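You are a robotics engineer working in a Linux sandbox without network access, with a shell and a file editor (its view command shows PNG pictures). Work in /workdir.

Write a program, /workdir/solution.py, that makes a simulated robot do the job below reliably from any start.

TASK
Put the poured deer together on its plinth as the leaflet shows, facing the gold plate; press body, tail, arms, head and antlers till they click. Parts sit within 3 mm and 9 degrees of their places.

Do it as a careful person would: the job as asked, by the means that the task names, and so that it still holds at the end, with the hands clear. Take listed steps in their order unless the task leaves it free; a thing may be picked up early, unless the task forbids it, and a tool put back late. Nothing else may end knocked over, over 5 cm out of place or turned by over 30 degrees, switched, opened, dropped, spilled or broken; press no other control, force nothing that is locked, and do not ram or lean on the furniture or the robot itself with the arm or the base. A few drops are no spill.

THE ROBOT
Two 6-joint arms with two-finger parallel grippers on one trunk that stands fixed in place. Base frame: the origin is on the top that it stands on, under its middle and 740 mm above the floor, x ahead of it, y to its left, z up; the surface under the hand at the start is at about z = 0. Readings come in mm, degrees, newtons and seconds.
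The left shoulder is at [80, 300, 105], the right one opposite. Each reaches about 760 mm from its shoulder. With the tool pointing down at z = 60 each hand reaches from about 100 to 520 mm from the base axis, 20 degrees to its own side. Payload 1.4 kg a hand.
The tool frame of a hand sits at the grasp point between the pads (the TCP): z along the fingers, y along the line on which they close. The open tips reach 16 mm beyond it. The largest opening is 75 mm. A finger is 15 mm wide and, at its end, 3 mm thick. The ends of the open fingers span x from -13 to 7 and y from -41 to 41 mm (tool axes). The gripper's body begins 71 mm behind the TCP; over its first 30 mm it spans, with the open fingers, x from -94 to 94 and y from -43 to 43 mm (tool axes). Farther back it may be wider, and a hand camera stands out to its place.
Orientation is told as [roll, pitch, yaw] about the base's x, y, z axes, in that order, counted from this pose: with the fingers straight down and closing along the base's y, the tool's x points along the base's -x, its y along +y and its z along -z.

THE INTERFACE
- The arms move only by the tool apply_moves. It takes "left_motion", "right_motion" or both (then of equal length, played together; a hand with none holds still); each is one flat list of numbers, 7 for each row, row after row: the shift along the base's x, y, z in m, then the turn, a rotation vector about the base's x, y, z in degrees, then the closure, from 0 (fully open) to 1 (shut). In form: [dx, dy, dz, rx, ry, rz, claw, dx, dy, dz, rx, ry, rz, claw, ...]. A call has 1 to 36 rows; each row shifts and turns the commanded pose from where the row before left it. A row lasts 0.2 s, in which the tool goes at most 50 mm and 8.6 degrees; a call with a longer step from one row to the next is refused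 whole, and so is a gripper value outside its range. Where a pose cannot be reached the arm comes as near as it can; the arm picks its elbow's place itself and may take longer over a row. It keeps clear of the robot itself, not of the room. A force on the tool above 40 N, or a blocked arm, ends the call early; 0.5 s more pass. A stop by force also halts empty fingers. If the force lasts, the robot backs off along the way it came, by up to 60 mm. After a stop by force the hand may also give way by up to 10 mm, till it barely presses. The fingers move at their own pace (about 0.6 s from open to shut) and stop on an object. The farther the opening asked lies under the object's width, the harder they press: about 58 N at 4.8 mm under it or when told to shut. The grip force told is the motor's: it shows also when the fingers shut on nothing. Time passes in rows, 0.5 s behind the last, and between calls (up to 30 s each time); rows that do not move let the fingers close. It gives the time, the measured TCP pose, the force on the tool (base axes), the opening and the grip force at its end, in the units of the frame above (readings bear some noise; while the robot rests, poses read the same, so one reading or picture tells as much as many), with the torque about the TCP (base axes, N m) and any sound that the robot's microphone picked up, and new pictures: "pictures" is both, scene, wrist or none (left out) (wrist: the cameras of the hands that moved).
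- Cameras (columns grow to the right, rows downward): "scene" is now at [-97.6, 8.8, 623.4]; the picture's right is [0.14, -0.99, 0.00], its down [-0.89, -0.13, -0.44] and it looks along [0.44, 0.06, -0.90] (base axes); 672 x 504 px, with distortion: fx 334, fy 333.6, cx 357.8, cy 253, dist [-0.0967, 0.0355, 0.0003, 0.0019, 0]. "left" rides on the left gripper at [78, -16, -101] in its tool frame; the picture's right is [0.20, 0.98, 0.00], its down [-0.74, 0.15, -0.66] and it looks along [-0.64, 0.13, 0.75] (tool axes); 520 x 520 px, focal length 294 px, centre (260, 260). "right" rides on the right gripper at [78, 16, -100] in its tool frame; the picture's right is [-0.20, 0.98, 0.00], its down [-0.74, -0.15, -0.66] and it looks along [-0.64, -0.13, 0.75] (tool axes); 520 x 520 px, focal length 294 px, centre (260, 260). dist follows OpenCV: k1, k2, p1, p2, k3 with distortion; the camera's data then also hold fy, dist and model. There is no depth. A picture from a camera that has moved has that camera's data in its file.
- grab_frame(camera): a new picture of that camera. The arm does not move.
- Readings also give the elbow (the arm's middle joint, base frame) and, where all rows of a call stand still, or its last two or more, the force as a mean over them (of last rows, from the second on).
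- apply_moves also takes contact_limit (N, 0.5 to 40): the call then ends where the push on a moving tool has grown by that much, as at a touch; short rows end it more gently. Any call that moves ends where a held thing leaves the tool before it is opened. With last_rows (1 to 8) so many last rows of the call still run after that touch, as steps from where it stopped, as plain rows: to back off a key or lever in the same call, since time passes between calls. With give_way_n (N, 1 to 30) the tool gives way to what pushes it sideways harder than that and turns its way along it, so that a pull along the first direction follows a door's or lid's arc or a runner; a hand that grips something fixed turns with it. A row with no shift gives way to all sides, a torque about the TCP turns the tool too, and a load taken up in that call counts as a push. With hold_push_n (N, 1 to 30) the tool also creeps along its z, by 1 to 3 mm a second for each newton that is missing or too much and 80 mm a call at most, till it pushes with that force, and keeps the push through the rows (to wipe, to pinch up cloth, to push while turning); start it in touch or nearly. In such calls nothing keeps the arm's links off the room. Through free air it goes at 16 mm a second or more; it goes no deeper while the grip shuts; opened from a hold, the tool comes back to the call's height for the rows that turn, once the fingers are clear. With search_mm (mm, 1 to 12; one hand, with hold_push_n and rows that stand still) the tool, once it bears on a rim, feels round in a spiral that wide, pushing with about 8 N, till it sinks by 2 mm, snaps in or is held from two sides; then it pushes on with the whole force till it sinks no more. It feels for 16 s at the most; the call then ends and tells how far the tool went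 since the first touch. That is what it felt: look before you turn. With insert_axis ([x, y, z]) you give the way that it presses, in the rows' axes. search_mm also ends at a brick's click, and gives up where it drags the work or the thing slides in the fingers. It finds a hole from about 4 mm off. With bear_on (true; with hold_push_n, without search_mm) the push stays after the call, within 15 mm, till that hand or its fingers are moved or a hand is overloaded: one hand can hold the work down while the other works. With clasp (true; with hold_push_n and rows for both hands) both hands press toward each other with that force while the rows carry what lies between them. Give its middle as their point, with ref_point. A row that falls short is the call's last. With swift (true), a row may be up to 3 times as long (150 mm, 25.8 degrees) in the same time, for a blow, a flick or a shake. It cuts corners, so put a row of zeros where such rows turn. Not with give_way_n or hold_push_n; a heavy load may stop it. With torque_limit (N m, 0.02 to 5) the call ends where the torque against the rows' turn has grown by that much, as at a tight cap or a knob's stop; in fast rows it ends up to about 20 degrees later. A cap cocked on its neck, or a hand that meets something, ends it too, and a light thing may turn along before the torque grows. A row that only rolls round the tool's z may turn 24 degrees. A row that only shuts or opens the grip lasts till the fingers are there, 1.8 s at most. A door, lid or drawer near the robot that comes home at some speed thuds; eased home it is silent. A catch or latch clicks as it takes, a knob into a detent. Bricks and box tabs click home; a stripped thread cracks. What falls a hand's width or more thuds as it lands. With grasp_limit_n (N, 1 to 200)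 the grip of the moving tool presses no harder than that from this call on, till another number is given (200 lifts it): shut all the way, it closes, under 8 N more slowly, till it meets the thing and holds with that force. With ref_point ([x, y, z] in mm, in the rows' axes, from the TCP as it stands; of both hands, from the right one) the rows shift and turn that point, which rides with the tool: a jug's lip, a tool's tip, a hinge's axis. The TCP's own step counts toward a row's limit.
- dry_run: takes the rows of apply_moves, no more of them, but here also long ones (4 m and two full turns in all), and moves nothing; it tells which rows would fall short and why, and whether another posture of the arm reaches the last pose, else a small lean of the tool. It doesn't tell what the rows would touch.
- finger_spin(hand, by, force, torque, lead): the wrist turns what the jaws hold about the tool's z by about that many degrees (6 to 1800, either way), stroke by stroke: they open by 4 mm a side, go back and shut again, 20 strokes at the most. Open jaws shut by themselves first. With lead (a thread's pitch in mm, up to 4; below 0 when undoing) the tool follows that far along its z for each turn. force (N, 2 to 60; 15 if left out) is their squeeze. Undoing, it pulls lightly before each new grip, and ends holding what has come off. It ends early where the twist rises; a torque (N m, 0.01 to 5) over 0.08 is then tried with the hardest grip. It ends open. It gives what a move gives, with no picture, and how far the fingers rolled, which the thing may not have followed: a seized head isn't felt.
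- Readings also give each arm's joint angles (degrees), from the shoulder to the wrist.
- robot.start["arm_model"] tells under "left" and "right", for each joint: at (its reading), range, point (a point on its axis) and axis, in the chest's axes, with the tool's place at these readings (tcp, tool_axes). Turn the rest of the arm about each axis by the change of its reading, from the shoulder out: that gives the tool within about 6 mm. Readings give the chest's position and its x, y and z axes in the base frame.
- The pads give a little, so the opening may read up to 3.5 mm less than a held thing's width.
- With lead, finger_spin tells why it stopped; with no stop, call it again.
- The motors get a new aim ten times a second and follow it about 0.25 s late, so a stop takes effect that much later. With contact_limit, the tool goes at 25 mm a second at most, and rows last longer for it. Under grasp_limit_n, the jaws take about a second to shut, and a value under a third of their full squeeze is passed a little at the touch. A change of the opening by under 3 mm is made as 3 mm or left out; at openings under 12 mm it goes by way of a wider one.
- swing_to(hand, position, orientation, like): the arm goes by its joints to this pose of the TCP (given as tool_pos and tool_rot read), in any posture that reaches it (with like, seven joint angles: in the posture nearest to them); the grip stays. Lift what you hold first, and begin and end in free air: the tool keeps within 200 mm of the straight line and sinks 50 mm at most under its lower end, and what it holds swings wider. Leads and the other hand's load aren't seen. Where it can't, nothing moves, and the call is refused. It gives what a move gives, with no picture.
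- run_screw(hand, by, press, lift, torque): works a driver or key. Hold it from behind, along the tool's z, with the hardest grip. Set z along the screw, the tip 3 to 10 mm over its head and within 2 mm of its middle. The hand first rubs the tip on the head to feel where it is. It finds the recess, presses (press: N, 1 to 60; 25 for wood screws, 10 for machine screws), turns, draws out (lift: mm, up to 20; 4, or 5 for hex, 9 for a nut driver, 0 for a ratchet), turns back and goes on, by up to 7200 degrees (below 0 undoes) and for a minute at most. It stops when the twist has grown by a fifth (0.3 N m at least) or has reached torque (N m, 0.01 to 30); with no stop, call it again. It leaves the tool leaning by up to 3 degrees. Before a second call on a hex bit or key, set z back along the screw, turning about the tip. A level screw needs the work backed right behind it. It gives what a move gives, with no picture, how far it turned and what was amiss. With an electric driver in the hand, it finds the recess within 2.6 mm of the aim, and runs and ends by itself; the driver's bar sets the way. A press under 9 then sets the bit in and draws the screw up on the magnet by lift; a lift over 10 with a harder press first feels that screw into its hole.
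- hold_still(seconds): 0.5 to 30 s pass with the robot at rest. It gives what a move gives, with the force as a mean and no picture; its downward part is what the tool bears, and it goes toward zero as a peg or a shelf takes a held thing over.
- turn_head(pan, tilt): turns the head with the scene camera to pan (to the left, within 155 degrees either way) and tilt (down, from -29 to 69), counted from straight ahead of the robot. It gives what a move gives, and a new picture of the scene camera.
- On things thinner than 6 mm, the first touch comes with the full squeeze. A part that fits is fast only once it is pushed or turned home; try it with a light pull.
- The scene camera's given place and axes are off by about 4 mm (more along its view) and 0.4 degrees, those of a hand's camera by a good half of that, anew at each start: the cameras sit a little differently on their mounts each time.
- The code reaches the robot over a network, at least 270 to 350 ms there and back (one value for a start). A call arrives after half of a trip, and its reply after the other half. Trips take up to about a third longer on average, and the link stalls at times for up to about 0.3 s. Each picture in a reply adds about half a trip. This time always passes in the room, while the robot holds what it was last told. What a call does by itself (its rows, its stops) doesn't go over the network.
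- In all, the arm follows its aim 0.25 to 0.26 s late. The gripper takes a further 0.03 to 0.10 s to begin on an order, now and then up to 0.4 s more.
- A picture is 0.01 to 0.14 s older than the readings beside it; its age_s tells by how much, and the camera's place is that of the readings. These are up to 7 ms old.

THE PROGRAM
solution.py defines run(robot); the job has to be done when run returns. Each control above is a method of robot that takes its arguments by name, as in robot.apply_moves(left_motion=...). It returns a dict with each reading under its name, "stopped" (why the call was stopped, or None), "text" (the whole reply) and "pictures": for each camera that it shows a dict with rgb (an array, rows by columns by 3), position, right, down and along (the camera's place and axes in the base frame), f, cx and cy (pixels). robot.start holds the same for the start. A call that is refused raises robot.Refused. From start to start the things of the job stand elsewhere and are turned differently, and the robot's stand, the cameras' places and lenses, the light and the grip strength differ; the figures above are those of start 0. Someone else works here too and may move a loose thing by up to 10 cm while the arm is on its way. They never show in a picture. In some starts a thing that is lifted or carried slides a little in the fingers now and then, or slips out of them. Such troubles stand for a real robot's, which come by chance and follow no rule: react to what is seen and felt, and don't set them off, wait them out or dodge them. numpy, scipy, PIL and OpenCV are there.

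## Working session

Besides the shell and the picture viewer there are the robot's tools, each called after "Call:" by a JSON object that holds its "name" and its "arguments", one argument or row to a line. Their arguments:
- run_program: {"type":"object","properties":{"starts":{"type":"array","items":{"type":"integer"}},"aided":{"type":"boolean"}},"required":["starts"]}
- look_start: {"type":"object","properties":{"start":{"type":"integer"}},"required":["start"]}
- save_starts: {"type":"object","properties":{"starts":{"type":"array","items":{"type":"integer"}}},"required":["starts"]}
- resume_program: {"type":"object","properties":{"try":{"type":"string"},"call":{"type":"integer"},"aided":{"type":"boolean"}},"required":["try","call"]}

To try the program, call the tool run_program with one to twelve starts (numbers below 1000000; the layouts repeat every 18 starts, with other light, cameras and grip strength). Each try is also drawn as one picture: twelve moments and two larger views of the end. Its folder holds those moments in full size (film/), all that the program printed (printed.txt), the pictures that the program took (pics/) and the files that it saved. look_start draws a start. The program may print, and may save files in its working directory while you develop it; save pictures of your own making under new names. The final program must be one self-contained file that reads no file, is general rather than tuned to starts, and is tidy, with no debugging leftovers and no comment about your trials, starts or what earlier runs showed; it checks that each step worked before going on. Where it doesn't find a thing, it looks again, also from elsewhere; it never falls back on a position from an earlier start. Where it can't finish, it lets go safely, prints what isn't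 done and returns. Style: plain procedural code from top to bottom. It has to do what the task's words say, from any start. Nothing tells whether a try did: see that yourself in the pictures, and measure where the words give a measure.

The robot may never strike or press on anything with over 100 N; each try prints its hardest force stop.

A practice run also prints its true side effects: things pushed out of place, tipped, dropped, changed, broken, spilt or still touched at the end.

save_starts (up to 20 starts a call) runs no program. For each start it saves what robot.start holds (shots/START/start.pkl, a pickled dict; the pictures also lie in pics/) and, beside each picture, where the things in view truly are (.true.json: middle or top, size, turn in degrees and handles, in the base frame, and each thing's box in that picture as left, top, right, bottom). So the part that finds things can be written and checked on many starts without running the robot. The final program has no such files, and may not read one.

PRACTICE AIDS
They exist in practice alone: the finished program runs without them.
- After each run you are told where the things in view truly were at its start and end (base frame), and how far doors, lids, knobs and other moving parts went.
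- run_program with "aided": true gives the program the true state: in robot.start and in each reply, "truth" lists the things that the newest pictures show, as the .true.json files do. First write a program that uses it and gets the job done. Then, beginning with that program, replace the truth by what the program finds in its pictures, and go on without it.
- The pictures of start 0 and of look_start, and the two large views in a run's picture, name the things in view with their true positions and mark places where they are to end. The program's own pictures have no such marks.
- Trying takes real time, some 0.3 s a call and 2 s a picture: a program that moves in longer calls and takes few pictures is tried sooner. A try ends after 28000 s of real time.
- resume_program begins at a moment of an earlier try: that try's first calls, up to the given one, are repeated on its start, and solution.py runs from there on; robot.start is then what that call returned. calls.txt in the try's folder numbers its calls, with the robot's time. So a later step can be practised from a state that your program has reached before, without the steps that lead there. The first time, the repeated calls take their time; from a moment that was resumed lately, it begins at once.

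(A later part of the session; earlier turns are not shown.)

```bash
cd /workdir && cat src/50_room.py src/52_finding.py src/55_grasps.py
```

```text
# ---------------------------------------------------------------- keeping clear

BOOTH = (790, 670)


def distance_field(shape):
    """A grid of distances from a shape, below zero inside it."""
    step = max(2.0, np.ptp(shape["corners"], axis=0).max() / 70)
    low, high = shape["corners"].min(0) - 14, shape["corners"].max(0) + 14 + step
    grid = np.stack(np.meshgrid(*[np.arange(a, b, step) for a, b in zip(low, high)], indexing="ij"), -1).astype(np.float32)
    values = np.full(grid.shape[:3], np.inf, np.float32)
    for piece in shape["pieces"]:
        if piece["planes"] is not None:
            planes = piece["planes"].astype(np.float32)
            for layer, points in zip(values, grid):
                np.minimum(layer, (points @ planes[:, :3].T + planes[:, 3]).max(-1), out=layer)
    return {"low": low, "high": grid[-1, -1, -1], "step": step, "values": values}


FIELDS = {name: distance_field(shape) for name, shape in {**SHAPES, "finger": FINGERS[1], "wrist": WRIST}.items()}


def distance_to(name, local):
    """How far points [n, 3] in a shape's own frame are from it."""
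    field = FIELDS[name]
    inside = np.clip(local, field["low"], field["high"])
    near = map_coordinates(field["values"], ((inside - field["low"]) / field["step"]).T, order=1, mode="nearest")
    return np.where(near > 0, np.hypot(near, np.linalg.norm(local - inside, axis=1)), near)


def carried(T, balls):
    """Balls [m, 4] or [n, m, 4] as the poses T[n] place them."""
    centres = balls[..., :3] @ T[:, :3, :3].transpose(0, 2, 1) + T[:, None, :3, 3]
    return np.concatenate([centres, np.broadcast_to(balls[..., 3:], centres.shape[:2] + (1,))], -1)


def link_balls(hand, q):
    shoulder, elbow, forearm_end, wrist = np.moveaxis(arm_points(hand, q)[0], 1, 0)
    knuckle = elbow + 60 * (about(2, -SIDE[hand] * q[:, 0]) @ about(1, q[:, 1] + q[:, 2] - 90))[..., 2]
    chain = [(shoulder + (elbow - shoulder) * t, 46) for t in (0.3, 0.55, 0.8)] + [(elbow, 55), (knuckle, 55)]
    chain += [(knuckle + (forearm_end - knuckle) * t, 46) for t in (0.25, 0.5, 0.75, 1)]
    return np.stack([np.c_[centre, np.full(len(q), radius)] for centre, radius in chain], 1)


def arm_balls(hand, q, width):
    """Balls [n, m, 4] that fill an arm at the joint angles q[n], with one opening or one for each."""
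    shut = hand_balls(hand, 0)
    balls = shut + np.reshape(width, (-1, 1, 1)) * (hand_balls(hand, 1) - shut)
    balls = np.concatenate([carried(tool_at(hand, q), balls), link_balls(hand, q)], 1)
    return carried(base_error(hand, arm_error(hand))[None], balls.reshape(-1, 4)).reshape(balls.shape)


def gaps_to_things(balls, poses, far=25.0):
    """For each set of balls, the least gap to the table and to the things at poses; far at most."""
    centres, radii = balls[..., :3].reshape(-1, 3), balls[..., 3].ravel()
    gaps = np.minimum(centres[:, 2] - radii, far)
    for name, pose in poses.items():
        corners = apply(pose, SHAPES[name]["corners"])
        low, high = corners.min(0) - far, corners.max(0) + far
        near = np.flatnonzero(centres[:, 2] - radii < high[2])
        near = near[((centres[near] + radii[near, None] > low) & (centres[near] - radii[near, None] < high)).all(1)]
        if len(near):
            gaps[near] = np.minimum(gaps[near], distance_to(name, apply(inverse(pose), centres[near])) - radii[near])
    return gaps.reshape(balls.shape[:2]).min(1)


def gaps_to_fixtures(hand, balls):
    """The least gap to the booth's walls, the head's pole and the feet of the arms, less a safe margin."""
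    x, y, z, radius = np.moveaxis(balls, -1, 0)
    gaps = np.minimum(np.minimum(BOOTH[0] - x, BOOTH[1] - np.abs(y)), np.hypot(x, y) - np.where(z < 110, 65, 50))
    for foot in HANDS:
        off = np.hypot(np.hypot(x - arm_base(foot)[0], y - arm_base(foot)[1]), np.maximum(z - 105, 0)) - 55
        gaps = np.minimum(gaps, np.where((foot == hand) & (radius > 45), np.inf, off))
    return (gaps - radius).min(1)


def gaps_to_hand(balls, width):
    """For each set of balls, given in a tool's frame, the least gap to that hand."""
    x, y, z, radius = np.moveaxis(balls, -1, 0)
    beside = np.stack([x, np.abs(y) - np.reshape(width, (-1, 1)) / 2, z], -1)
    gaps = np.minimum(distance_to("finger", beside.reshape(-1, 3)), distance_to("wrist", balls[..., :3].reshape(-1, 3)) - 6)
    return (gaps.reshape(x.shape) - radius).min(1)


def gaps_to_arm(balls, hand, q, width):
    """For each set of balls, the least gap to an arm at the joint angles q[n] or q[1]."""
    T = base_error(hand, arm_error(hand)) @ tool_at(hand, q)
    gaps = gaps_to_hand(carried(np.linalg.inv(T), balls), width)
    for link in np.moveaxis(link_balls(hand, q), 1, 0):
        off = np.linalg.norm(balls[..., :3] - link[:, None, :3], axis=-1) - balls[..., 3] - link[:, 3:]
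        gaps = np.minimum(gaps, off.min(1) - 12)
    return gaps


def padded(balls):
    """The balls with a margin that grows with their size."""
    return np.concatenate([balls[..., :3], balls[..., 3:] + 0.25 * np.minimum(balls[..., 3:], 20)], -1)


def joints_now(hand):
    return joints_at(hand, pose_of(hand))


def balls_now(hand):
    return arm_balls(hand, joints_now(hand)[None], hands[hand]["width"])[0]


def held_by(hand):
    return next((name for name in things if things[name]["on"] == hand), None)


def free_gaps(hand, q, width):
    """At each of the joint angles q[n], the least gap between the arm with its load and all else, as things stand."""
    balls, load = padded(arm_balls(hand, q, width)), held_by(hand)
    if load:
        points = apply(things[load]["pose"], skin(load)[::max(len(skin(load)) // 150, 1)])
        T = base_error(hand, arm_error(hand)) @ tool_at(hand, q)
        balls = np.concatenate([balls, carried(T, np.c_[points, np.full(len(points), 0.5)])], 1)
    return np.minimum.reduce([gaps_to_things(balls, poses_without(load)), gaps_to_fixtures(hand, balls),
                              gaps_to_arm(balls, other(hand), joints_now(other(hand))[None], hands[other(hand)]["width"])])
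# ---------------------------------------------------------------- finding things


def paint(image, view, points, value, origin=(0, 0)):
    """Fill the outline of points that are given in the camera's frame."""
    if points[:, 2].min() > 10:
        hull = cv2.convexHull((project(view, points) - origin).astype(np.float32))
        outward = hull - hull.mean(0)
        hull -= 0.5 * outward / np.maximum(np.linalg.norm(outward, axis=-1, keepdims=True), 1)
        cv2.fillConvexPoly(image, np.round(hull * 8).astype(np.int32), value, shift=3)


def open_pixels(view, name):
    """1 where neither the robot nor another known thing is in the picture, else 0."""
    back, taken = inverse(view["pose"]), np.zeros(view["rgb"].shape[:2], np.uint8)
    for other_name, pose in poses_without(name).items():
        if other_name != "rack" or kind_of(name) not in PEGGED or not view.get("on rack"):
            corners = apply(back @ pose, SHAPES[other_name]["corners"])
            for piece in SHAPES[other_name]["pieces"]:
                paint(taken, view, corners[piece["index"]], 1)
    for hand in HANDS:
        for shape, _, T in fingers_of(hand):
            corners = apply(back @ pose_of(hand) @ T, shape["corners"])
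            for piece in shape["pieces"]:
                paint(taken, view, corners[piece["index"]], 1)
        for *centre, radius in np.vstack([balls_now(hand)[2 * len(FINGER_BALLS):], (*arm_base(hand), 50)]):
            centre = apply(back, centre)
            if centre[2] > 1.5 * radius and np.hypot(*centre[:2]) < 1.6 * centre[2]:
                size = radius * view["focal"][0] / centre[2]
                cv2.circle(taken, tuple(np.round(project(view, centre)).astype(int).tolist()), int(size), 1, -1)
    return 1.0 - cv2.dilate(taken, np.ones((3, 3), np.uint8)).astype(np.float32)


def evidence_for(view, name):
    """For each colour of a thing, how far each pixel speaks for it (up to 0.5) or against it."""
    free = open_pixels(view, name)
    colours = dict.fromkeys(piece["colour"] for piece in SHAPES[name]["pieces"] if piece["colour"] != "steel")
    likes = {colour: likeness(view["rgb"], colour or colour_of(name)) for colour in colours}
    if "white" in likes:
        grey = view["rgb"].max(2)
        around = cv2.medianBlur(np.clip(grey * 128, 0, 255).astype(np.uint8), 51) / 128
        likes["white"] = np.clip(likes["white"] * 3, 0, 1) * np.clip((grey / (around + 0.02) - 1) / 0.2, 0, 1)
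    return {colour: (free * (like - 0.5) * (1 if colour else -1)).astype(np.float32) for colour, like in likes.items()}


def colour_fit(view, evidence, name, pose, radius):
    """How well a thing at pose explains the picture's colours when shifted by up to radius pixels: gain, area, shift."""
    shape, T = SHAPES[name], inverse(view["pose"]) @ pose
    corners = apply(T, shape["corners"])
    pixels = project(view, corners)
    low, high = np.floor(pixels.min(0)).astype(int), np.ceil(pixels.max(0)).astype(int) + 1
    size = np.array(view["rgb"].shape[1::-1])
    if corners[:, 2].min() < 20 or (high < 0).any() or (low > size).any() or (high - low).max() > 700:
        return -np.inf, 1, np.zeros(2)
    colours, eye = list(evidence), inverse(T)[:3, 3]
    labels = np.zeros((high - low)[::-1], np.uint8)
    main = [piece for piece in shape["pieces"] if piece["colour"] == colours[0]]
    under, over = [], []
    for piece in shape["pieces"]:
        if piece["colour"] in colours[1:]:
            nearest = shape["corners"][piece["index"][np.argmin(corners[piece["index"], 2])]][None]
            enter, leave = ray_span(main[0]["planes"], eye, nearest)
            (under if enter[0] < min(leave[0], 1 - 2 / np.linalg.norm(eye)) else over).append(piece)
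    for piece in under + main + over:
        paint(labels, view, corners[piece["index"]], colours.index(piece["colour"]) + 1, low)
    gain = 0
    for number, colour in enumerate(colours):
        window = cv2.warpAffine(evidence[colour], np.c_[np.eye(2), radius - low], tuple((high - low + 2 * radius).tolist()))
        gain = gain + cv2.matchTemplate(window, (labels == number + 1).astype(np.float32), cv2.TM_CCORR)
    _, best, _, at = cv2.minMaxLoc(gain)
    return best, max((labels > 0).sum(), 1), np.array(at) - radius


def shifted_to(view, name, pose, pixel):
    """The pose slid along the table until the thing's middle shows at the pixel."""
    middle = middle_of(name, pose)
    return frame(pixel_at_height(view, pixel, middle[2]) - middle) @ pose


def fit_on_table(view, evidence, name, poses, radius):
    """The best of the poses, each slid to where it fits best: gain, area and pose."""
    fits = [(*colour_fit(view, evidence, name, pose, radius), pose) for pose in poses]
    gain, area, shift, pose = max(fits, key=lambda fit: fit[0])
    pixel = project(view, apply(inverse(view["pose"]), middle_of(name, pose)))
    return gain, area, shifted_to(view, name, pose, pixel + shift)


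def turned(name, pose, angle):
    middle = middle_of(name, pose)
    return frame(middle) @ standing(0, 0, 0, angle) @ frame(-middle) @ pose


def sightings(view, name, fallen=False):
    """Poses on the table that would explain a patch of the thing's colour, with their merit (0 to 1), best first."""
    evidence, found = evidence_for(view, name), []
    main = evidence[colour_of(name)]
    patches = cv2.morphologyEx((main > 0.05).astype(np.uint8), cv2.MORPH_CLOSE, np.ones((3, 3), np.uint8))
    count, labels, stats, centres = cv2.connectedComponentsWithStats(patches)
    rests = [rest_pose(name, up) for up in RESTS.get(kind_of(name), [UP])]
    for patch in np.argsort(-stats[1:, cv2.CC_STAT_AREA])[:12] + 1:
        first = shifted_to(view, name, rests[0], centres[patch])
        x, y, _ = middle_of(name, first)
        area = colour_fit(view, evidence, name, first, 0)[1]
        on_table = 20 < x < BOOTH[0] and abs(y) < BOOTH[1] and min(np.hypot(x, y), np.hypot(x - 60, abs(y) - 300)) > 70
        if not on_table or not 0.25 < stats[patch, cv2.CC_STAT_AREA] / area < 4:
            continue
        radius, fits = int(0.25 * np.sqrt(area)) + 2, []
        for rest in rests:
            pose = shifted_to(view, name, rest, centres[patch])
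            for angles, within in ((range(0, 360, 60), 2 * radius), (range(0, 360, 15), radius), ((0, -4, 4, -8, 8), 3)):
                round_about = kind_of(name) == "leg" and abs(rest[2, 2]) > 0.9
                poses = [pose] if round_about else [turned(name, pose, angle) for angle in angles]
                gain, area, pose = fit_on_table(view, evidence, name, poses, within)
            for length in (30, 30, 30, 12) if name == "rack" else ():
                gain, area, pose = fit_on_table(view, evidence, name, [pose @ standing(x, 0) for x in (0, -length, length)], 4)
            unusual = rest[2, 2] < 0.99 and kind_of(name) not in PEGGED
            fits.append((gain * (1 - unusual * (0.02 if fallen else 0.25)), area, pose))
        gain, area, pose = max(fits, key=lambda fit: fit[0])
        found.append((2 * gain / max(area, (area + stats[patch, cv2.CC_STAT_AREA]) / 2), pose))
    return sorted(found, key=lambda sighting: -sighting[0])


def sighting_on_rack(view, name):
    """The post and turn in the rack that best explain the part's colour, with their merit."""
    view = {**view, "on rack": True}
    evidence, rack = evidence_for(view, name), pose_of("rack")
    fits = [(*colour_fit(view, evidence, name, rack @ pose, 2)[:2], pose) for pose in post_poses(name)]
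    gain, area, pose = max(fits, key=lambda fit: fit[0])
    return 2 * gain / area, pose


def sighting_of_leaflet(view):
    """The pose at which the rim of the leaflet lies best on edges of the picture, and its merit."""
    grey = np.log(cv2.GaussianBlur(view["rgb"].mean(2), (0, 0), 1.0))
    slopes = np.dstack(np.gradient(grey)[::-1]) * open_pixels(view, "leaflet")[..., None]
    corners = SHAPES["leaflet"]["corners"][[0, 4, 5, 1]]
    rim = np.vstack([np.linspace(a, b, 14)[1:-1] for a, b in zip(corners, np.roll(corners, -1, 0))])
    best, steps = np.array([600.0, 0, -90]), (np.arange(-200, 201, 6), np.arange(-480, 481, 6), np.arange(-36, 37, 2))
    for blur in (1.5, 0.5):
        strength = cv2.GaussianBlur(np.clip(np.abs(slopes) / 0.025, 0, 1).astype(np.float32), (0, 0), blur)
        spots, fits = np.array(list(product(best[0] + steps[0], best[1] + steps[1], [0]))), []
        for yaw in best[2] + steps[2]:
            points = apply(inverse(view["pose"]), spots[:, None] + rim @ about(2, yaw).T)
            met = cv2.remap(strength, project(view, points).astype(np.float32), None, cv2.INTER_LINEAR).reshape(len(spots), 4, -1, 2)
            merit = (met[:, ::2, :, 1].mean((1, 2)) + met[:, 1::2, :, 0].mean((1, 2))) / 2
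            fits.append((merit.max(), np.r_[spots[merit.argmax(), :2], yaw]))
        merit, best = max(fits, key=lambda fit: fit[0])
        steps = (np.arange(-8, 9, 2), np.arange(-8, 9, 2), np.arange(-2, 2.1, 0.5))
    return merit, standing(*best[:2], 0, best[2])
# ---------------------------------------------------------------- grasps


def fan(*azimuths, lean=0):
    """Closing lines across an axis that leans from z toward x; each is the y axis of a frame."""
    return [about(1, lean) @ about(2, azimuth - 90) for azimuth in azimuths]


# Where a thing may be pinched: the point, the lines along which the fingers may close, and what speaks against that pinch.
ALL_ROUND = fan(*range(0, 180, 15))
PINCHES = {
    "plinth": [((0, 0, 48), fan(0), 0)],
    "leg": [((0, 0, 20), ALL_ROUND, 0)],
    "body": [((0, 0, 55), ALL_ROUND, 0), ((0, 0, 30), fan(90), 0.5)],
    "tail": [((0, 3.8, 11), ALL_ROUND, 0), ((0, 3.8, 11), fan(0, lean=20) + fan(0, lean=-20), 0.5)],
    "arm": [((6.3, 0, 5.5), fan(90), 0), ((6.3, 0, 5.5), fan(78, 102), 1), ((20.6, 0, -12.5), fan(90), 1),
            ((21.8, 0, -17), fan(0, 15, -15, 35, -35, lean=-14.8), 1), ((22.8, 0, -21), fan(0, 15, -15, lean=-14.8), 1.5),
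            ((16, 0, -11.5), fan(0, lean=66), 3)],
    "collar": [((0, 0, 7), ALL_ROUND, 0)],
    "head": [((0, 0, 18), [about(0, slant) for slant in (0, 12, -12)], 0), ((0, 0, 18), fan(0), 1)],
    "antler": [((3, 0, 17), fan(90), 0), ((0, 0, 7.5), ALL_ROUND, 0.5), ((6, 0, 31), fan(90), 1), ((13, 0, 23.5), fan(90), 2)],
}
PAD_SPOTS = ((-1, 0, 12), (-2, 0, 6))


@cache
def skin(name, spacing=1.3):
    """Points spread over the surface of a thing."""
    shape, chance, points = SHAPES[name], np.random.default_rng(0), []
    for piece in shape["pieces"]:
        if piece["planes"] is not None:
            corners = shape["corners"][piece["index"]]
            faces = corners[ConvexHull(corners).simplices]
            area = np.linalg.norm(np.cross(faces[:, 1] - faces[:, 0], faces[:, 2] - faces[:, 0]), axis=1) / 2
            chosen = chance.choice(len(faces), int(area.sum() / spacing ** 2), p=area / area.sum())
            points += [corners, np.einsum("nk,nkd->nd", chance.dirichlet((1, 1, 1), len(chosen)), faces[chosen])]
    return np.vstack(points)


def pinch(points):
    """Where the two pads meet a part's skin (tool's frame), and how steeply it slopes there."""
    x, y, z = points.T
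    front, back, inner = (np.interp(-z, -FINGER_CUTS[:, 0], column) for column in FINGER_CUTS.T[1:4])
    inside = np.minimum(np.minimum(FINGER_CUTS[0, 0] - z, front - x), (x - back) * 0.75)
    if (inside > 1.2).sum() < 10 or z.min() < -48:
        return None
    touches, slope = [], 0
    for side in BOTH:
        out = side * y - inner
        touches.append(points[(inside > 0) & (out > out[inside > 0].max() - 0.15)].mean(0))
        slope = max(slope, (out[inside > -1.2].max() - out[inside > 1.2].max()) / 2.4)
    return touches, slope


@cache
def grasps_of(name):
    """Poses of the tool in a part's frame, with the part's width there and a cost."""
    points, found = skin(name), []
    for point, lines, dislike in PINCHES[kind_of(name)]:
        for line, tilt, flip, spot in product(lines, range(-180, 180, 15 if len(lines) > 5 else 10), (0, 180), PAD_SPOTS):
            R = line @ about(1, tilt) @ FINGERS_DOWN @ about(2, flip)
            G = frame(point - R @ spot, R)
            met = pinch(apply(inverse(G), points))
            if met is None:
                continue
            (a, b), slope = met
            askew = np.hypot(*(b - a)[::2]) / (b - a)[1]
            if slope < 0.4 and askew < 0.4 and (b - a)[1] < 66 and np.hypot(*((a + b) / 2 - spot)[::2]) < 12:
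                found.append((G @ frame((0, (a + b)[1] / 2, 0)), (b - a)[1], dislike + 4 * slope + 4 * askew))
    return tuple(np.array(column) for column in zip(*found))
```

```bash
cd /workdir && cat src/60_plans.py src/70_moves.py
```

```text
# ---------------------------------------------------------------- choosing how to bring a part

BACK_OFF, FINGER_GAP, LIFT, FIRM_PUSH = 28, 3.5, 15, 32
TOLLS = {None: 5.0, "rack": 8.0, "hand": 6.0}


def room_at(hand, q):
    return joint_room(q - arm_error(hand)[ZEROS])


def tightness(room, gap):
    """The cost of working with so many degrees to the joints' stops and so many mm to other things."""
    costs = np.maximum(12 - room, 0) ** 2 / 40 + np.maximum(4 - gap, 0) ** 2 / 5 + 12 * np.maximum(0.5 - gap, 0)
    return np.where((room > 3) & (gap > -0.6), costs, np.inf)


def lift_for(name):
    """How far a part has to be lifted to come free."""
    return MOUTH[kind_of(name)] + 6 if things[name]["on"] in things else LIFT


def stance_costs(hand, name, poses, grasps, widths, lift, wanted=True):
    """What it costs to take or leave a part at each of the poses with each wanted grasp; inf where that can't be done."""
    costs = np.full((len(poses), len(grasps)), np.inf)
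    T = np.array(poses)[:, None] @ grasps[None]
    lowest = T[..., 2, 3] + 15 * T[..., 2, 2] - np.abs(T[..., 2, 1]) * (widths / 2 + FINGER_GAP)
    k, g = np.nonzero((T[..., 2, 2] < 0.1) & (lowest > 1) & wanted)
    T = T[k, g]
    q = np.stack([joints_at(hand, S) for S in (T, raised(T, lift), backed(T, BACK_OFF / 2), backed(T, BACK_OFF))], 1)
    room, gap, around = room_at(hand, q).min(1), np.full(len(T), 25.0), poses_without(name)
    for station in range(4):
        left = np.flatnonzero(np.isfinite(tightness(room, gap)))
        for some in (left[i:i + 2000] for i in range(0, len(left), 2000)):
            balls = padded(arm_balls(hand, q[some, station], widths[g[some]] + 2 * FINGER_GAP * (station != 1)))
            gap[some] = np.minimum.reduce([gap[some], gaps_to_things(balls, around, 8), gaps_to_fixtures(hand, balls)])
    costs[k, g] = tightness(room, gap) + (np.degrees(np.arccos(np.clip(-T[:, 2, 2], -1, 1))) / 45) ** 2
    return costs


def pressing_costs(hand, name, grasps):
    """What speaks against pressing a part home with each grasp: a wrist that can't bear it, or a pinch far from the peg."""
    q = joints_at(hand, pose_of(PLACES[name][0]) @ PLACES[name][1] @ grasps)
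    aside = np.linalg.norm((grasps @ (-1.5, 0, 9, 1))[:, :2], axis=1)
    return np.maximum(FIRM_PUSH - hardest_push(hand, q, np.linalg.inv(grasps)[:, :3, 3]), 0) / 3 + np.maximum(aside - 12, 0)


def final_costs(hand, name, grasps, widths, early=True):
    """The poses on its host in which a part may be let go (early: before it clicks), and what each costs with each grasp."""
    (host, pose), kind = PLACES[name], kind_of(name)
    poses = [pose @ standing(0, 0, 0, yaw) for yaw in range(0, 360, 15)] if kind == "leg" else [pose, raised(pose, CATCH)][:1 + early]
    costs = stance_costs(hand, name, [pose_of(host) @ pose for pose in poses], grasps, widths, MOUTH[kind] + 6)
    if kind in CLICKING:
        costs[0] += pressing_costs(hand, name, grasps)
    if kind != "leg":
        costs[1:] += 2.5
    return poses, costs


def free_spots(name):
    """Clear spots on the table: one between the arms and one before each."""
    grid = np.array(list(product(range(150, 440, 15), range(-390, 400, 15), [20])), float)
    gaps = np.min([distance_to(thing, apply(inverse(pose), grid)) for thing, pose in poses_without(name).items()], axis=0)
    gaps = np.minimum(gaps, np.hypot(grid[:, 0] - 60, np.abs(grid[:, 1]) - 300) - 70)
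    needed = np.abs(SHAPES[name]["corners"][:, :2]).max() + 15
    spots = [np.argmax(np.minimum(gaps, needed + 50) - 0.25 * np.linalg.norm(grid[:, :2] - wish, axis=1))
             for wish in ((240, 0), (300, 200), (300, -200))]
    return [grid[i, :2] for i in dict.fromkeys(spots) if gaps[i] > needed]


def waiting_poses(name):
    """Where a part can be put down for a new grasp: pairs of a carrier and a pose on it."""
    rests = [rest_pose(name, up) for up in {"arm": RESTS["arm"], "antler": [], "tail": []}.get(kind_of(name), [UP])]
    poses = [(None, standing(*spot, 0, yaw) @ rest) for rest in rests for spot in free_spots(name) for yaw in range(0, 360, 20 * len(rests))]
    if kind_of(name) in PEGGED:
        taken = [things[part]["pose"][0, 3] for part in things if things[part]["on"] == "rack" and part != name]
        poses += [("rack", pose) for pose in post_poses(name) if all(abs(pose[0, 3] - x) > 20 for x in taken)]
    return poses


def passing_costs(giver, grasps, widths, giving, taking):
    """What it costs to pass a part from each of the grasps giving to each of the grasps taking, as far as the hands go."""
    costs = np.full((len(giving), len(taking)), np.inf)
    between = np.linalg.inv(grasps[giving])[:, None] @ grasps[taking][None]
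    a, b = np.nonzero(between[..., 2, 2] < 0.5)
    shut = padded(hand_balls(other(giver), 0))
    spread = hand_balls(other(giver), 1) - hand_balls(other(giver), 0)
    gap = np.full(len(a), 25.0)
    for giver_back, taker_back in ((0, 0), (0, 14), (14, 0)):
        left = np.flatnonzero(gap > 1.5)
        for some in (left[i:i + 2000] for i in range(0, len(left), 2000)):
            T = raised(backed(between[a[some], b[some]], taker_back), giver_back)
            balls = shut + (widths[taking[b[some]], None, None] + 2 * FINGER_GAP * (giver_back == 0)) * spread
            gap[some] = np.minimum(gap[some], gaps_to_hand(carried(T, balls), widths[giving[a[some]]] + 2 * FINGER_GAP * (giver_back > 0)))
    costs[a, b] = np.where(gap > 1.5, tightness(90, gap - 1), np.inf)
    return costs


@cache
def meeting_candidates():
    chance, T = np.random.default_rng(0), np.tile(np.eye(4), (20000, 1, 1))
    T[:, :3, :3] = Rotation.random(len(T), random_state=chance).as_matrix()
    T[:, :3, 3] = chance.uniform((170, -200, 70), (480, 200, 300), (len(T), 3))
    return T


def meeting_pose(name, giver, holds, widths):
    """A pose of the part at which both hands can work freely; holds and widths are the giver's, then the taker's."""
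    poses, room = meeting_candidates(), np.full(len(meeting_candidates()), 25.0)
    pair = list(zip((giver, other(giver)), holds, widths))
    for (hand, grasp, _), back in product(pair, (0, 45)):
        room = np.minimum(room, room_at(hand, joints_at(hand, backed(poses @ grasp, back))))
        poses, room = poses[room > 6], room[room > 6]
    poses, room = poses[:600], room[:600]
    if not len(poses):
        return None
    gap, around = np.full(len(poses), 30.0), poses_without(name)
    for (hand, grasp, width), (partner, its_grasp, its_width) in (pair, pair[::-1]):
        for back in (0, 45):
            balls = padded(arm_balls(hand, joints_at(hand, backed(poses @ grasp, back)), width + 2 * FINGER_GAP))
            apart = gaps_to_arm(balls[:, -12:], partner, joints_at(partner, poses @ its_grasp), its_width)
            gap = np.minimum.reduce([gap, gaps_to_things(balls, around, 30), gaps_to_fixtures(hand, balls), apart + 10])
    over = np.min([np.linalg.norm(poses[:, :2, 3] - pose[:2, 3], axis=1) for pose in around.values()], axis=0)
    costs = np.where(gap > 12, -room / 8 - gap / 12 + poses[:, 2, 3] / 120 - np.minimum(over, 90) / 90, np.inf)
    return poses[costs.argmin()] if np.isfinite(costs.min()) else None


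def cheapest(costs, count):
    order = np.argsort(costs)[:count]
    return order[np.isfinite(costs[order])]


def shunning_costs(hand, grasps, shunned):
    """Grasps that are like those of plans that failed cost more."""
    return sum(3.0 * (np.abs(grasps - plan["grasp"])[:, :3, :3].max((1, 2)) < 0.3) for plan in shunned if plan["hand"] == hand)


def plan_press(name, shunned):
    """The best hand and grasp for pressing home a part that stands in its place."""
    grasps, widths, dislike = grasps_of(name)
    costs = np.array([stance_costs(hand, name, [pose_of(name)], grasps, widths, -CATCH)[0] + dislike
                      + 2 * pressing_costs(hand, name, grasps) + shunning_costs(hand, grasps, shunned) for hand in HANDS])
    side, number = np.unravel_index(costs.argmin(), costs.shape)
    if np.isfinite(costs.min()):
        return {"hand": HANDS[side], "grasp": grasps[number], "width": widths[number], "cost": costs.min()}
    return None


def plan_carry(name, shunned):
    """The cheapest way to bring a part to its place. Gives its first carry: hand, grasp, and where the part goes next."""
    grasps, widths, dislike = grasps_of(name)
    holder, host = things[name]["on"], PLACES[name][0]
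    if holder in HANDS:
        grasps = np.concatenate([grasps, [inverse(things[name]["pose"])]])
        widths, dislike = np.r_[widths, things[name]["width"]], np.r_[dislike, np.inf]
        start = {hand: np.r_[np.full(len(dislike) - 1, np.inf), 0 if hand == holder else np.inf] for hand in HANDS}
    else:
        start = {hand: stance_costs(hand, name, [pose_of(name)], grasps, widths, lift_for(name))[0] + dislike for hand in HANDS}
    start = {hand: start[hand] + shunning_costs(hand, grasps, shunned) for hand in HANDS}

    # For each hand and grasp: what the rest of the way costs, and what comes next on it.
    to_go = {hand: np.full(len(grasps), np.inf) for hand in HANDS}
    onward = {hand: [None] * len(grasps) for hand in HANDS}

    def offer(hand, numbers, costs, moves):
        if costs.size:
            for number, cost, move in zip(numbers, costs.min(1), costs.argmin(1)):
                if cost < to_go[hand][number]:
                    to_go[hand][number], onward[hand][number] = cost, moves[move]

    def best_cost():
        return min((start[hand] + to_go[hand]).min() for hand in HANDS)

    every = np.arange(len(grasps))
    for hand in HANDS:
        finals, costs = final_costs(hand, name, grasps, widths)
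        offer(hand, every, (costs + shunning_costs(hand, grasps, shunned)).T, [{"to": host, "pose": pose} for pose in finals])
    stops, stance = waiting_poses(name), {}
    for depth in range(3):
        if best_cost() < min(TOLLS.values()) * (depth + 1) + 1.5:
            break
        ahead = {hand: to_go[hand] + dislike + shunning_costs(hand, grasps, shunned) for hand in HANDS}
        for hand in HANDS:
            if depth < 2:
                wanted = np.isfinite(start[hand]) | np.isfinite(ahead[hand]) | (depth > 0)
                stance[hand] = stance_costs(hand, name, [pose_of(on) @ pose for on, pose in stops], grasps, widths, LIFT, wanted)
        after = np.min([(stance[hand] + ahead[hand]).min(1) for hand in HANDS], axis=0) + [TOLLS[on] for on, _ in stops]
        for hand in HANDS:
            offer(hand, every, stance[hand].T + after, [{"to": on, "pose": pose} for on, pose in stops])
            giving, taking = cheapest(start[hand], 80), cheapest(ahead[other(hand)], 40 if depth == 0 else 400)
            if depth == 0 and kind_of(name) in PEGGED:
                giving = np.union1d(giving, cheapest(dislike, 1200))
            costs = passing_costs(hand, grasps, widths, giving, taking) + ahead[other(hand)][taking] + TOLLS["hand"]
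            offer(hand, giving, costs, [{"to": other(hand), "hold": grasps[g], "span": widths[g]} for g in taking])

    for _ in range(30):
        if not np.isfinite(best_cost()):
            break
        hand = min(HANDS, key=lambda hand: (start[hand] + to_go[hand]).min())
        number = np.argmin(start[hand] + to_go[hand])
        plan = {"hand": hand, "grasp": grasps[number], "width": widths[number], "cost": best_cost(), **onward[hand][number]}
        if plan["to"] in HANDS:
            plan["pose"] = meeting_pose(name, hand, (plan["grasp"], plan["hold"]), (plan["width"], plan["span"]))
        if plan["pose"] is not None:
            return plan
        start[hand][number] = np.inf
    return None


def assembly_cost(plinth):
    """What it would cost to bring home the parts that are hard to reach, with the plinth at that pose."""
    as_they_are, cost = dict(things), 0
    things["plinth"] = {"on": None, "pose": plinth}
    for name, (host, pose) in PLACES.items():
        if kind_of(name) in CLICKING:
            grasps, widths, dislike = grasps_of(name)
            cost += min(20, *((final_costs(hand, name, grasps, widths, early=False)[1] + dislike).min() for hand in HANDS))
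        things[name] = {"on": host, "pose": pose}
    things.clear()
    things.update(as_they_are)
    return cost


def plan_plinth():
    """Where the arms can hardly build on the plinth as it stands: a carry that shifts and turns it a little. Else None."""
    grasps, widths, _ = grasps_of("plinth")
    start, around = pose_of("plinth"), poses_without("plinth")
    rim = np.c_[ring(8, 53), np.zeros(48)]
    least_gap = min(gaps_to_things(carried(start[None], rim + (0, 0, 22, 0)), around, 30)[0], 20)
    taking = {hand: stance_costs(hand, "plinth", [start], grasps, widths, LIFT)[0] for hand in HANDS}
    best, least = None, assembly_cost(start) - 6
    for angle, yaw in product(range(0, 360, 45), (-22, 0, 22)) if least > 8 else ():
        pose = frame(about(2, angle) @ (38, 0, 0)) @ start @ standing(0, 0, 0, yaw)
        if gaps_to_things(carried(pose[None], rim + (0, 0, 22, 0)), around, 30)[0] < least_gap:
            continue
        costs = np.array([taking[hand] + stance_costs(hand, "plinth", [pose], grasps, widths, LIFT)[0] for hand in HANDS])
        cost = assembly_cost(pose) + costs.min() / 2 if np.isfinite(costs.min()) else np.inf
        if cost < least:
            side, number = np.unravel_index(costs.argmin(), costs.shape)
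            best, least = {"hand": HANDS[side], "grasp": grasps[number], "width": widths[number], "to": None, "pose": pose}, cost
    return best
# ---------------------------------------------------------------- moving

ROW_MM, ROW_DEGREES, MOST_ROWS, OPENING = 36, 7, 36, 75
PARKED = np.array([-55.0, -25, 100, 60, 90, 0])
REST = np.zeros(6)


class Trouble(Exception):
    """A step did not work as it should."""


def row(hand, step):
    return [float(x) for x in (*np.divide(step[:3], 1000), *step[3:], hands[hand]["closure"])]


def motion(hand, steps):
    return {hand + "_motion": [x for step in steps for x in row(hand, step)]}


def mark_fallen(name):
    """Guess that a part lies on the table under where it was."""
    x, y, _ = middle_of(name, pose_of(name))
    things[name].update(fallen=True, fell_from=pose_of(name))
    place_thing(name, None, standing(x, y) @ rest_pose(name, RESTS.get(kind_of(name), [UP])[0]), np.ones(6))


def play(robot, **order):
    """Play rows, and note what the robot then reads, has heard and still holds."""
    try:
        reply = robot.apply_moves(**order)
    except robot.Refused as refusal:
        raise Trouble(f"a move was refused: {refusal}") from None
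    belief["clicks"] += "snap" in str(reply.get("heard"))
    for hand in HANDS:
        hands[hand]["read"], hands[hand]["width"] = read_pose(reply, hand), reply[hand + "_grip_width"]
    for hand in HANDS:
        name = held_by(hand)
        if name and hands[hand]["width"] < 1.5:
            mark_fallen(name)
            raise Trouble(f"the {name} has slipped out of the {hand} hand")
    return reply


def drive(robot, hand, steps, **options):
    """Play rows that each shift and turn the hand by one of the steps."""
    return play(robot, **motion(hand, steps), **options)


def steps_through(poses):
    return [difference(b, a) for a, b in zip(poses, poses[1:])]


def steps_along(hand, q):
    """The steps from the hand's present pose through the true joint angles q[n]."""
    return steps_through([hands[hand]["read"]] + [reading_at(hand, angles) for angles in q])


def follow(robot, hand, q):
    """Move through the joint angles q[n] in free air."""
    for first in range(0, len(q), MOST_ROWS):
        reply = drive(robot, hand, steps_along(hand, q[first:first + MOST_ROWS]))
        if reply["stopped"] or "out of reach" in reply["text"]:
            raise Trouble(f"the {hand} arm stopped on its way: {reply['stopped'] or 'out of reach'}")


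def joint_line(hand, a, b, mm, degrees):
    """Joint angles from after a up to b, in even steps no longer than so many mm and degrees at the tool."""
    T = tool_at(hand, np.linspace(a, b, 9))
    shift = np.linalg.norm(np.diff(T[:, :3, 3], axis=0), axis=1).max()
    swing = Rotation.from_matrix(T[1:, :3, :3] @ T[:-1, :3, :3].transpose(0, 2, 1)).magnitude().max()
    return np.linspace(a, b, int(8 * max(shift / mm, np.degrees(swing) / degrees)) + 2)[1:]


def straight_line(hand, T, mm):
    """Joint angles that take the tool straight to T in steps no longer than mm."""
    start = pose_of(hand)
    way = difference(T, start)
    count = int(max(np.linalg.norm(way[:3]) / mm, np.linalg.norm(way[3:]) / min(mm / 2, ROW_DEGREES))) + 1
    q = joints_at(hand, np.array([nudged(start, way * i / count) for i in range(1, count + 1)]))
    if room_at(hand, q[-1]) < 0:
        raise Trouble(f"the {hand} arm does not reach that far")
    return q


def glide(robot, hand, T, mm=10):
    follow(robot, hand, straight_line(hand, T, mm))


def settle(robot, hand, T, within=0.35):
    """Bring the tool to T in spite of the joints' friction."""
    for gain in (1, 1, 0.8, 0.8, 0.6, 0.6):
        miss = difference(T, pose_of(hand))
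        if np.linalg.norm(miss * (1, 1, 0.5, 0.5, 0.5, 0.3)) < within:
            break
        glide(robot, hand, nudged(pose_of(hand), gain * miss), 5)


def set_opening(robot, hand, width):
    closure = float(np.clip(1 - width / OPENING, 0, 1))
    if closure != hands[hand]["closure"]:
        hands[hand]["closure"] = closure
        return drive(robot, hand, [REST])


def route(hand, goal):
    """The corners of a clear way in joint space from where the arm is to goal, or None."""
    start, width = joints_now(hand), hands[hand]["width"]
    nodes = [start, goal]
    for q in (start, goal):
        T = base_error(hand, arm_error(hand)) @ tool_at(hand, q)
        nodes += [joints_at(hand, raised(backed(T, back), up)) for back, up in ((0, 25), (0, 60), (0, 120), (25, 0), (60, 0), (50, 60))]
        nodes += [q + (0, -lift, bend, 0, 0, 0) for lift, bend in ((8, 0), (20, 0), (20, 15), (40, 25))]
    spare = np.random.default_rng(0).uniform((-60, -40, 60, -10, 60, -60), (70, 20, 130, 75, 120, 60), (40, 6))
    nodes = np.vstack([nodes, PARKED, spare])
    gaps = free_gaps(hand, nodes, width)
    usable = (room_at(hand, nodes) > 2) & (gaps > np.minimum(gaps[:2].min() + 2, 12))
    usable[:2] = True
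    nodes, gaps = nodes[usable], gaps[usable]
    lengths = np.linalg.norm((nodes[:, None] - nodes[None]) * (1, 1, 1, 0.6, 0.6, 0.3), axis=-1) + 8
    clear = set()
    for _ in range(150):
        before = dijkstra(lengths, indices=0, return_predecessors=True)[1]
        if before[1] < 0:
            break
        way = [1]
        while way[0]:
            way.insert(0, before[way[0]])
        for a, b in zip(way, way[1:]):
            if (a, b) not in clear:
                q = joint_line(hand, nodes[a], nodes[b], 7, 2.5)
                gone = np.arange(1, len(q) + 1)
                needed = np.minimum(np.minimum(gaps[a] + gone, gaps[b] + gone[::-1] - 1) - 1.5, 12)
                if (free_gaps(hand, q, width) < needed).any():
                    lengths[a, b] = lengths[b, a] = np.inf
                    break
                clear.add((a, b))
        else:
            return nodes[way]
    return None


def travel(robot, hand, goal):
    """Take the arm to the joint angles goal on a way that is clear of everything."""
    if np.abs(goal - joints_now(hand)).max() < 1:
        return
    corners = route(hand, goal)
    if corners is None:
        raise Trouble(f"no clear way for the {hand} arm")
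    rows = []
    for a, b in zip(corners, corners[1:]):
        q = np.vstack([a, joint_line(hand, a, b, ROW_MM, ROW_DEGREES)])
        rows += [0.7 * q[0] + 0.3 * q[1], *(q[:-1] + q[1:])[1:] / 2, 0.2 * q[-2] + 0.8 * q[-1], q[-1]]
    follow(robot, hand, rows)


def open_in_the_clear(robot, hand, width):
    """Change the opening where the fingers can't catch anything by it."""
    widths = np.linspace(hands[hand]["width"], width, 6)
    spots = [joints_now(hand) - (0, lift, 0, 0, 0, 0) for lift in (0, 8, 16, 30)]
    clear = (q for q in spots if room_at(hand, q) > 0 and free_gaps(hand, np.tile(q, (6, 1)), widths).min() > 8)
    travel(robot, hand, next(clear, PARKED))
    set_opening(robot, hand, width)


def back_away(robot, hand):
    """Draw the fingers straight back until they are clear."""
    backs = np.arange(4, 80, 4)
    q = joints_at(hand, np.array([backed(pose_of(hand), back) for back in backs]))
    gaps = np.where(room_at(hand, q) > 0.5, free_gaps(hand, q, hands[hand]["width"]), -np.inf)
    possible = np.minimum.accumulate(np.where(backs > BACK_OFF, gaps, np.inf)) > 1
    best = np.argmax(np.where(possible, np.minimum(gaps, 13) + 100 * np.minimum(backs, BACK_OFF), -np.inf))
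    glide(robot, hand, backed(pose_of(hand), backs[best]), 7)


def park(robot, hand):
    if np.abs(PARKED - joints_now(hand)).max() > 10:
        travel(robot, hand, PARKED)
```

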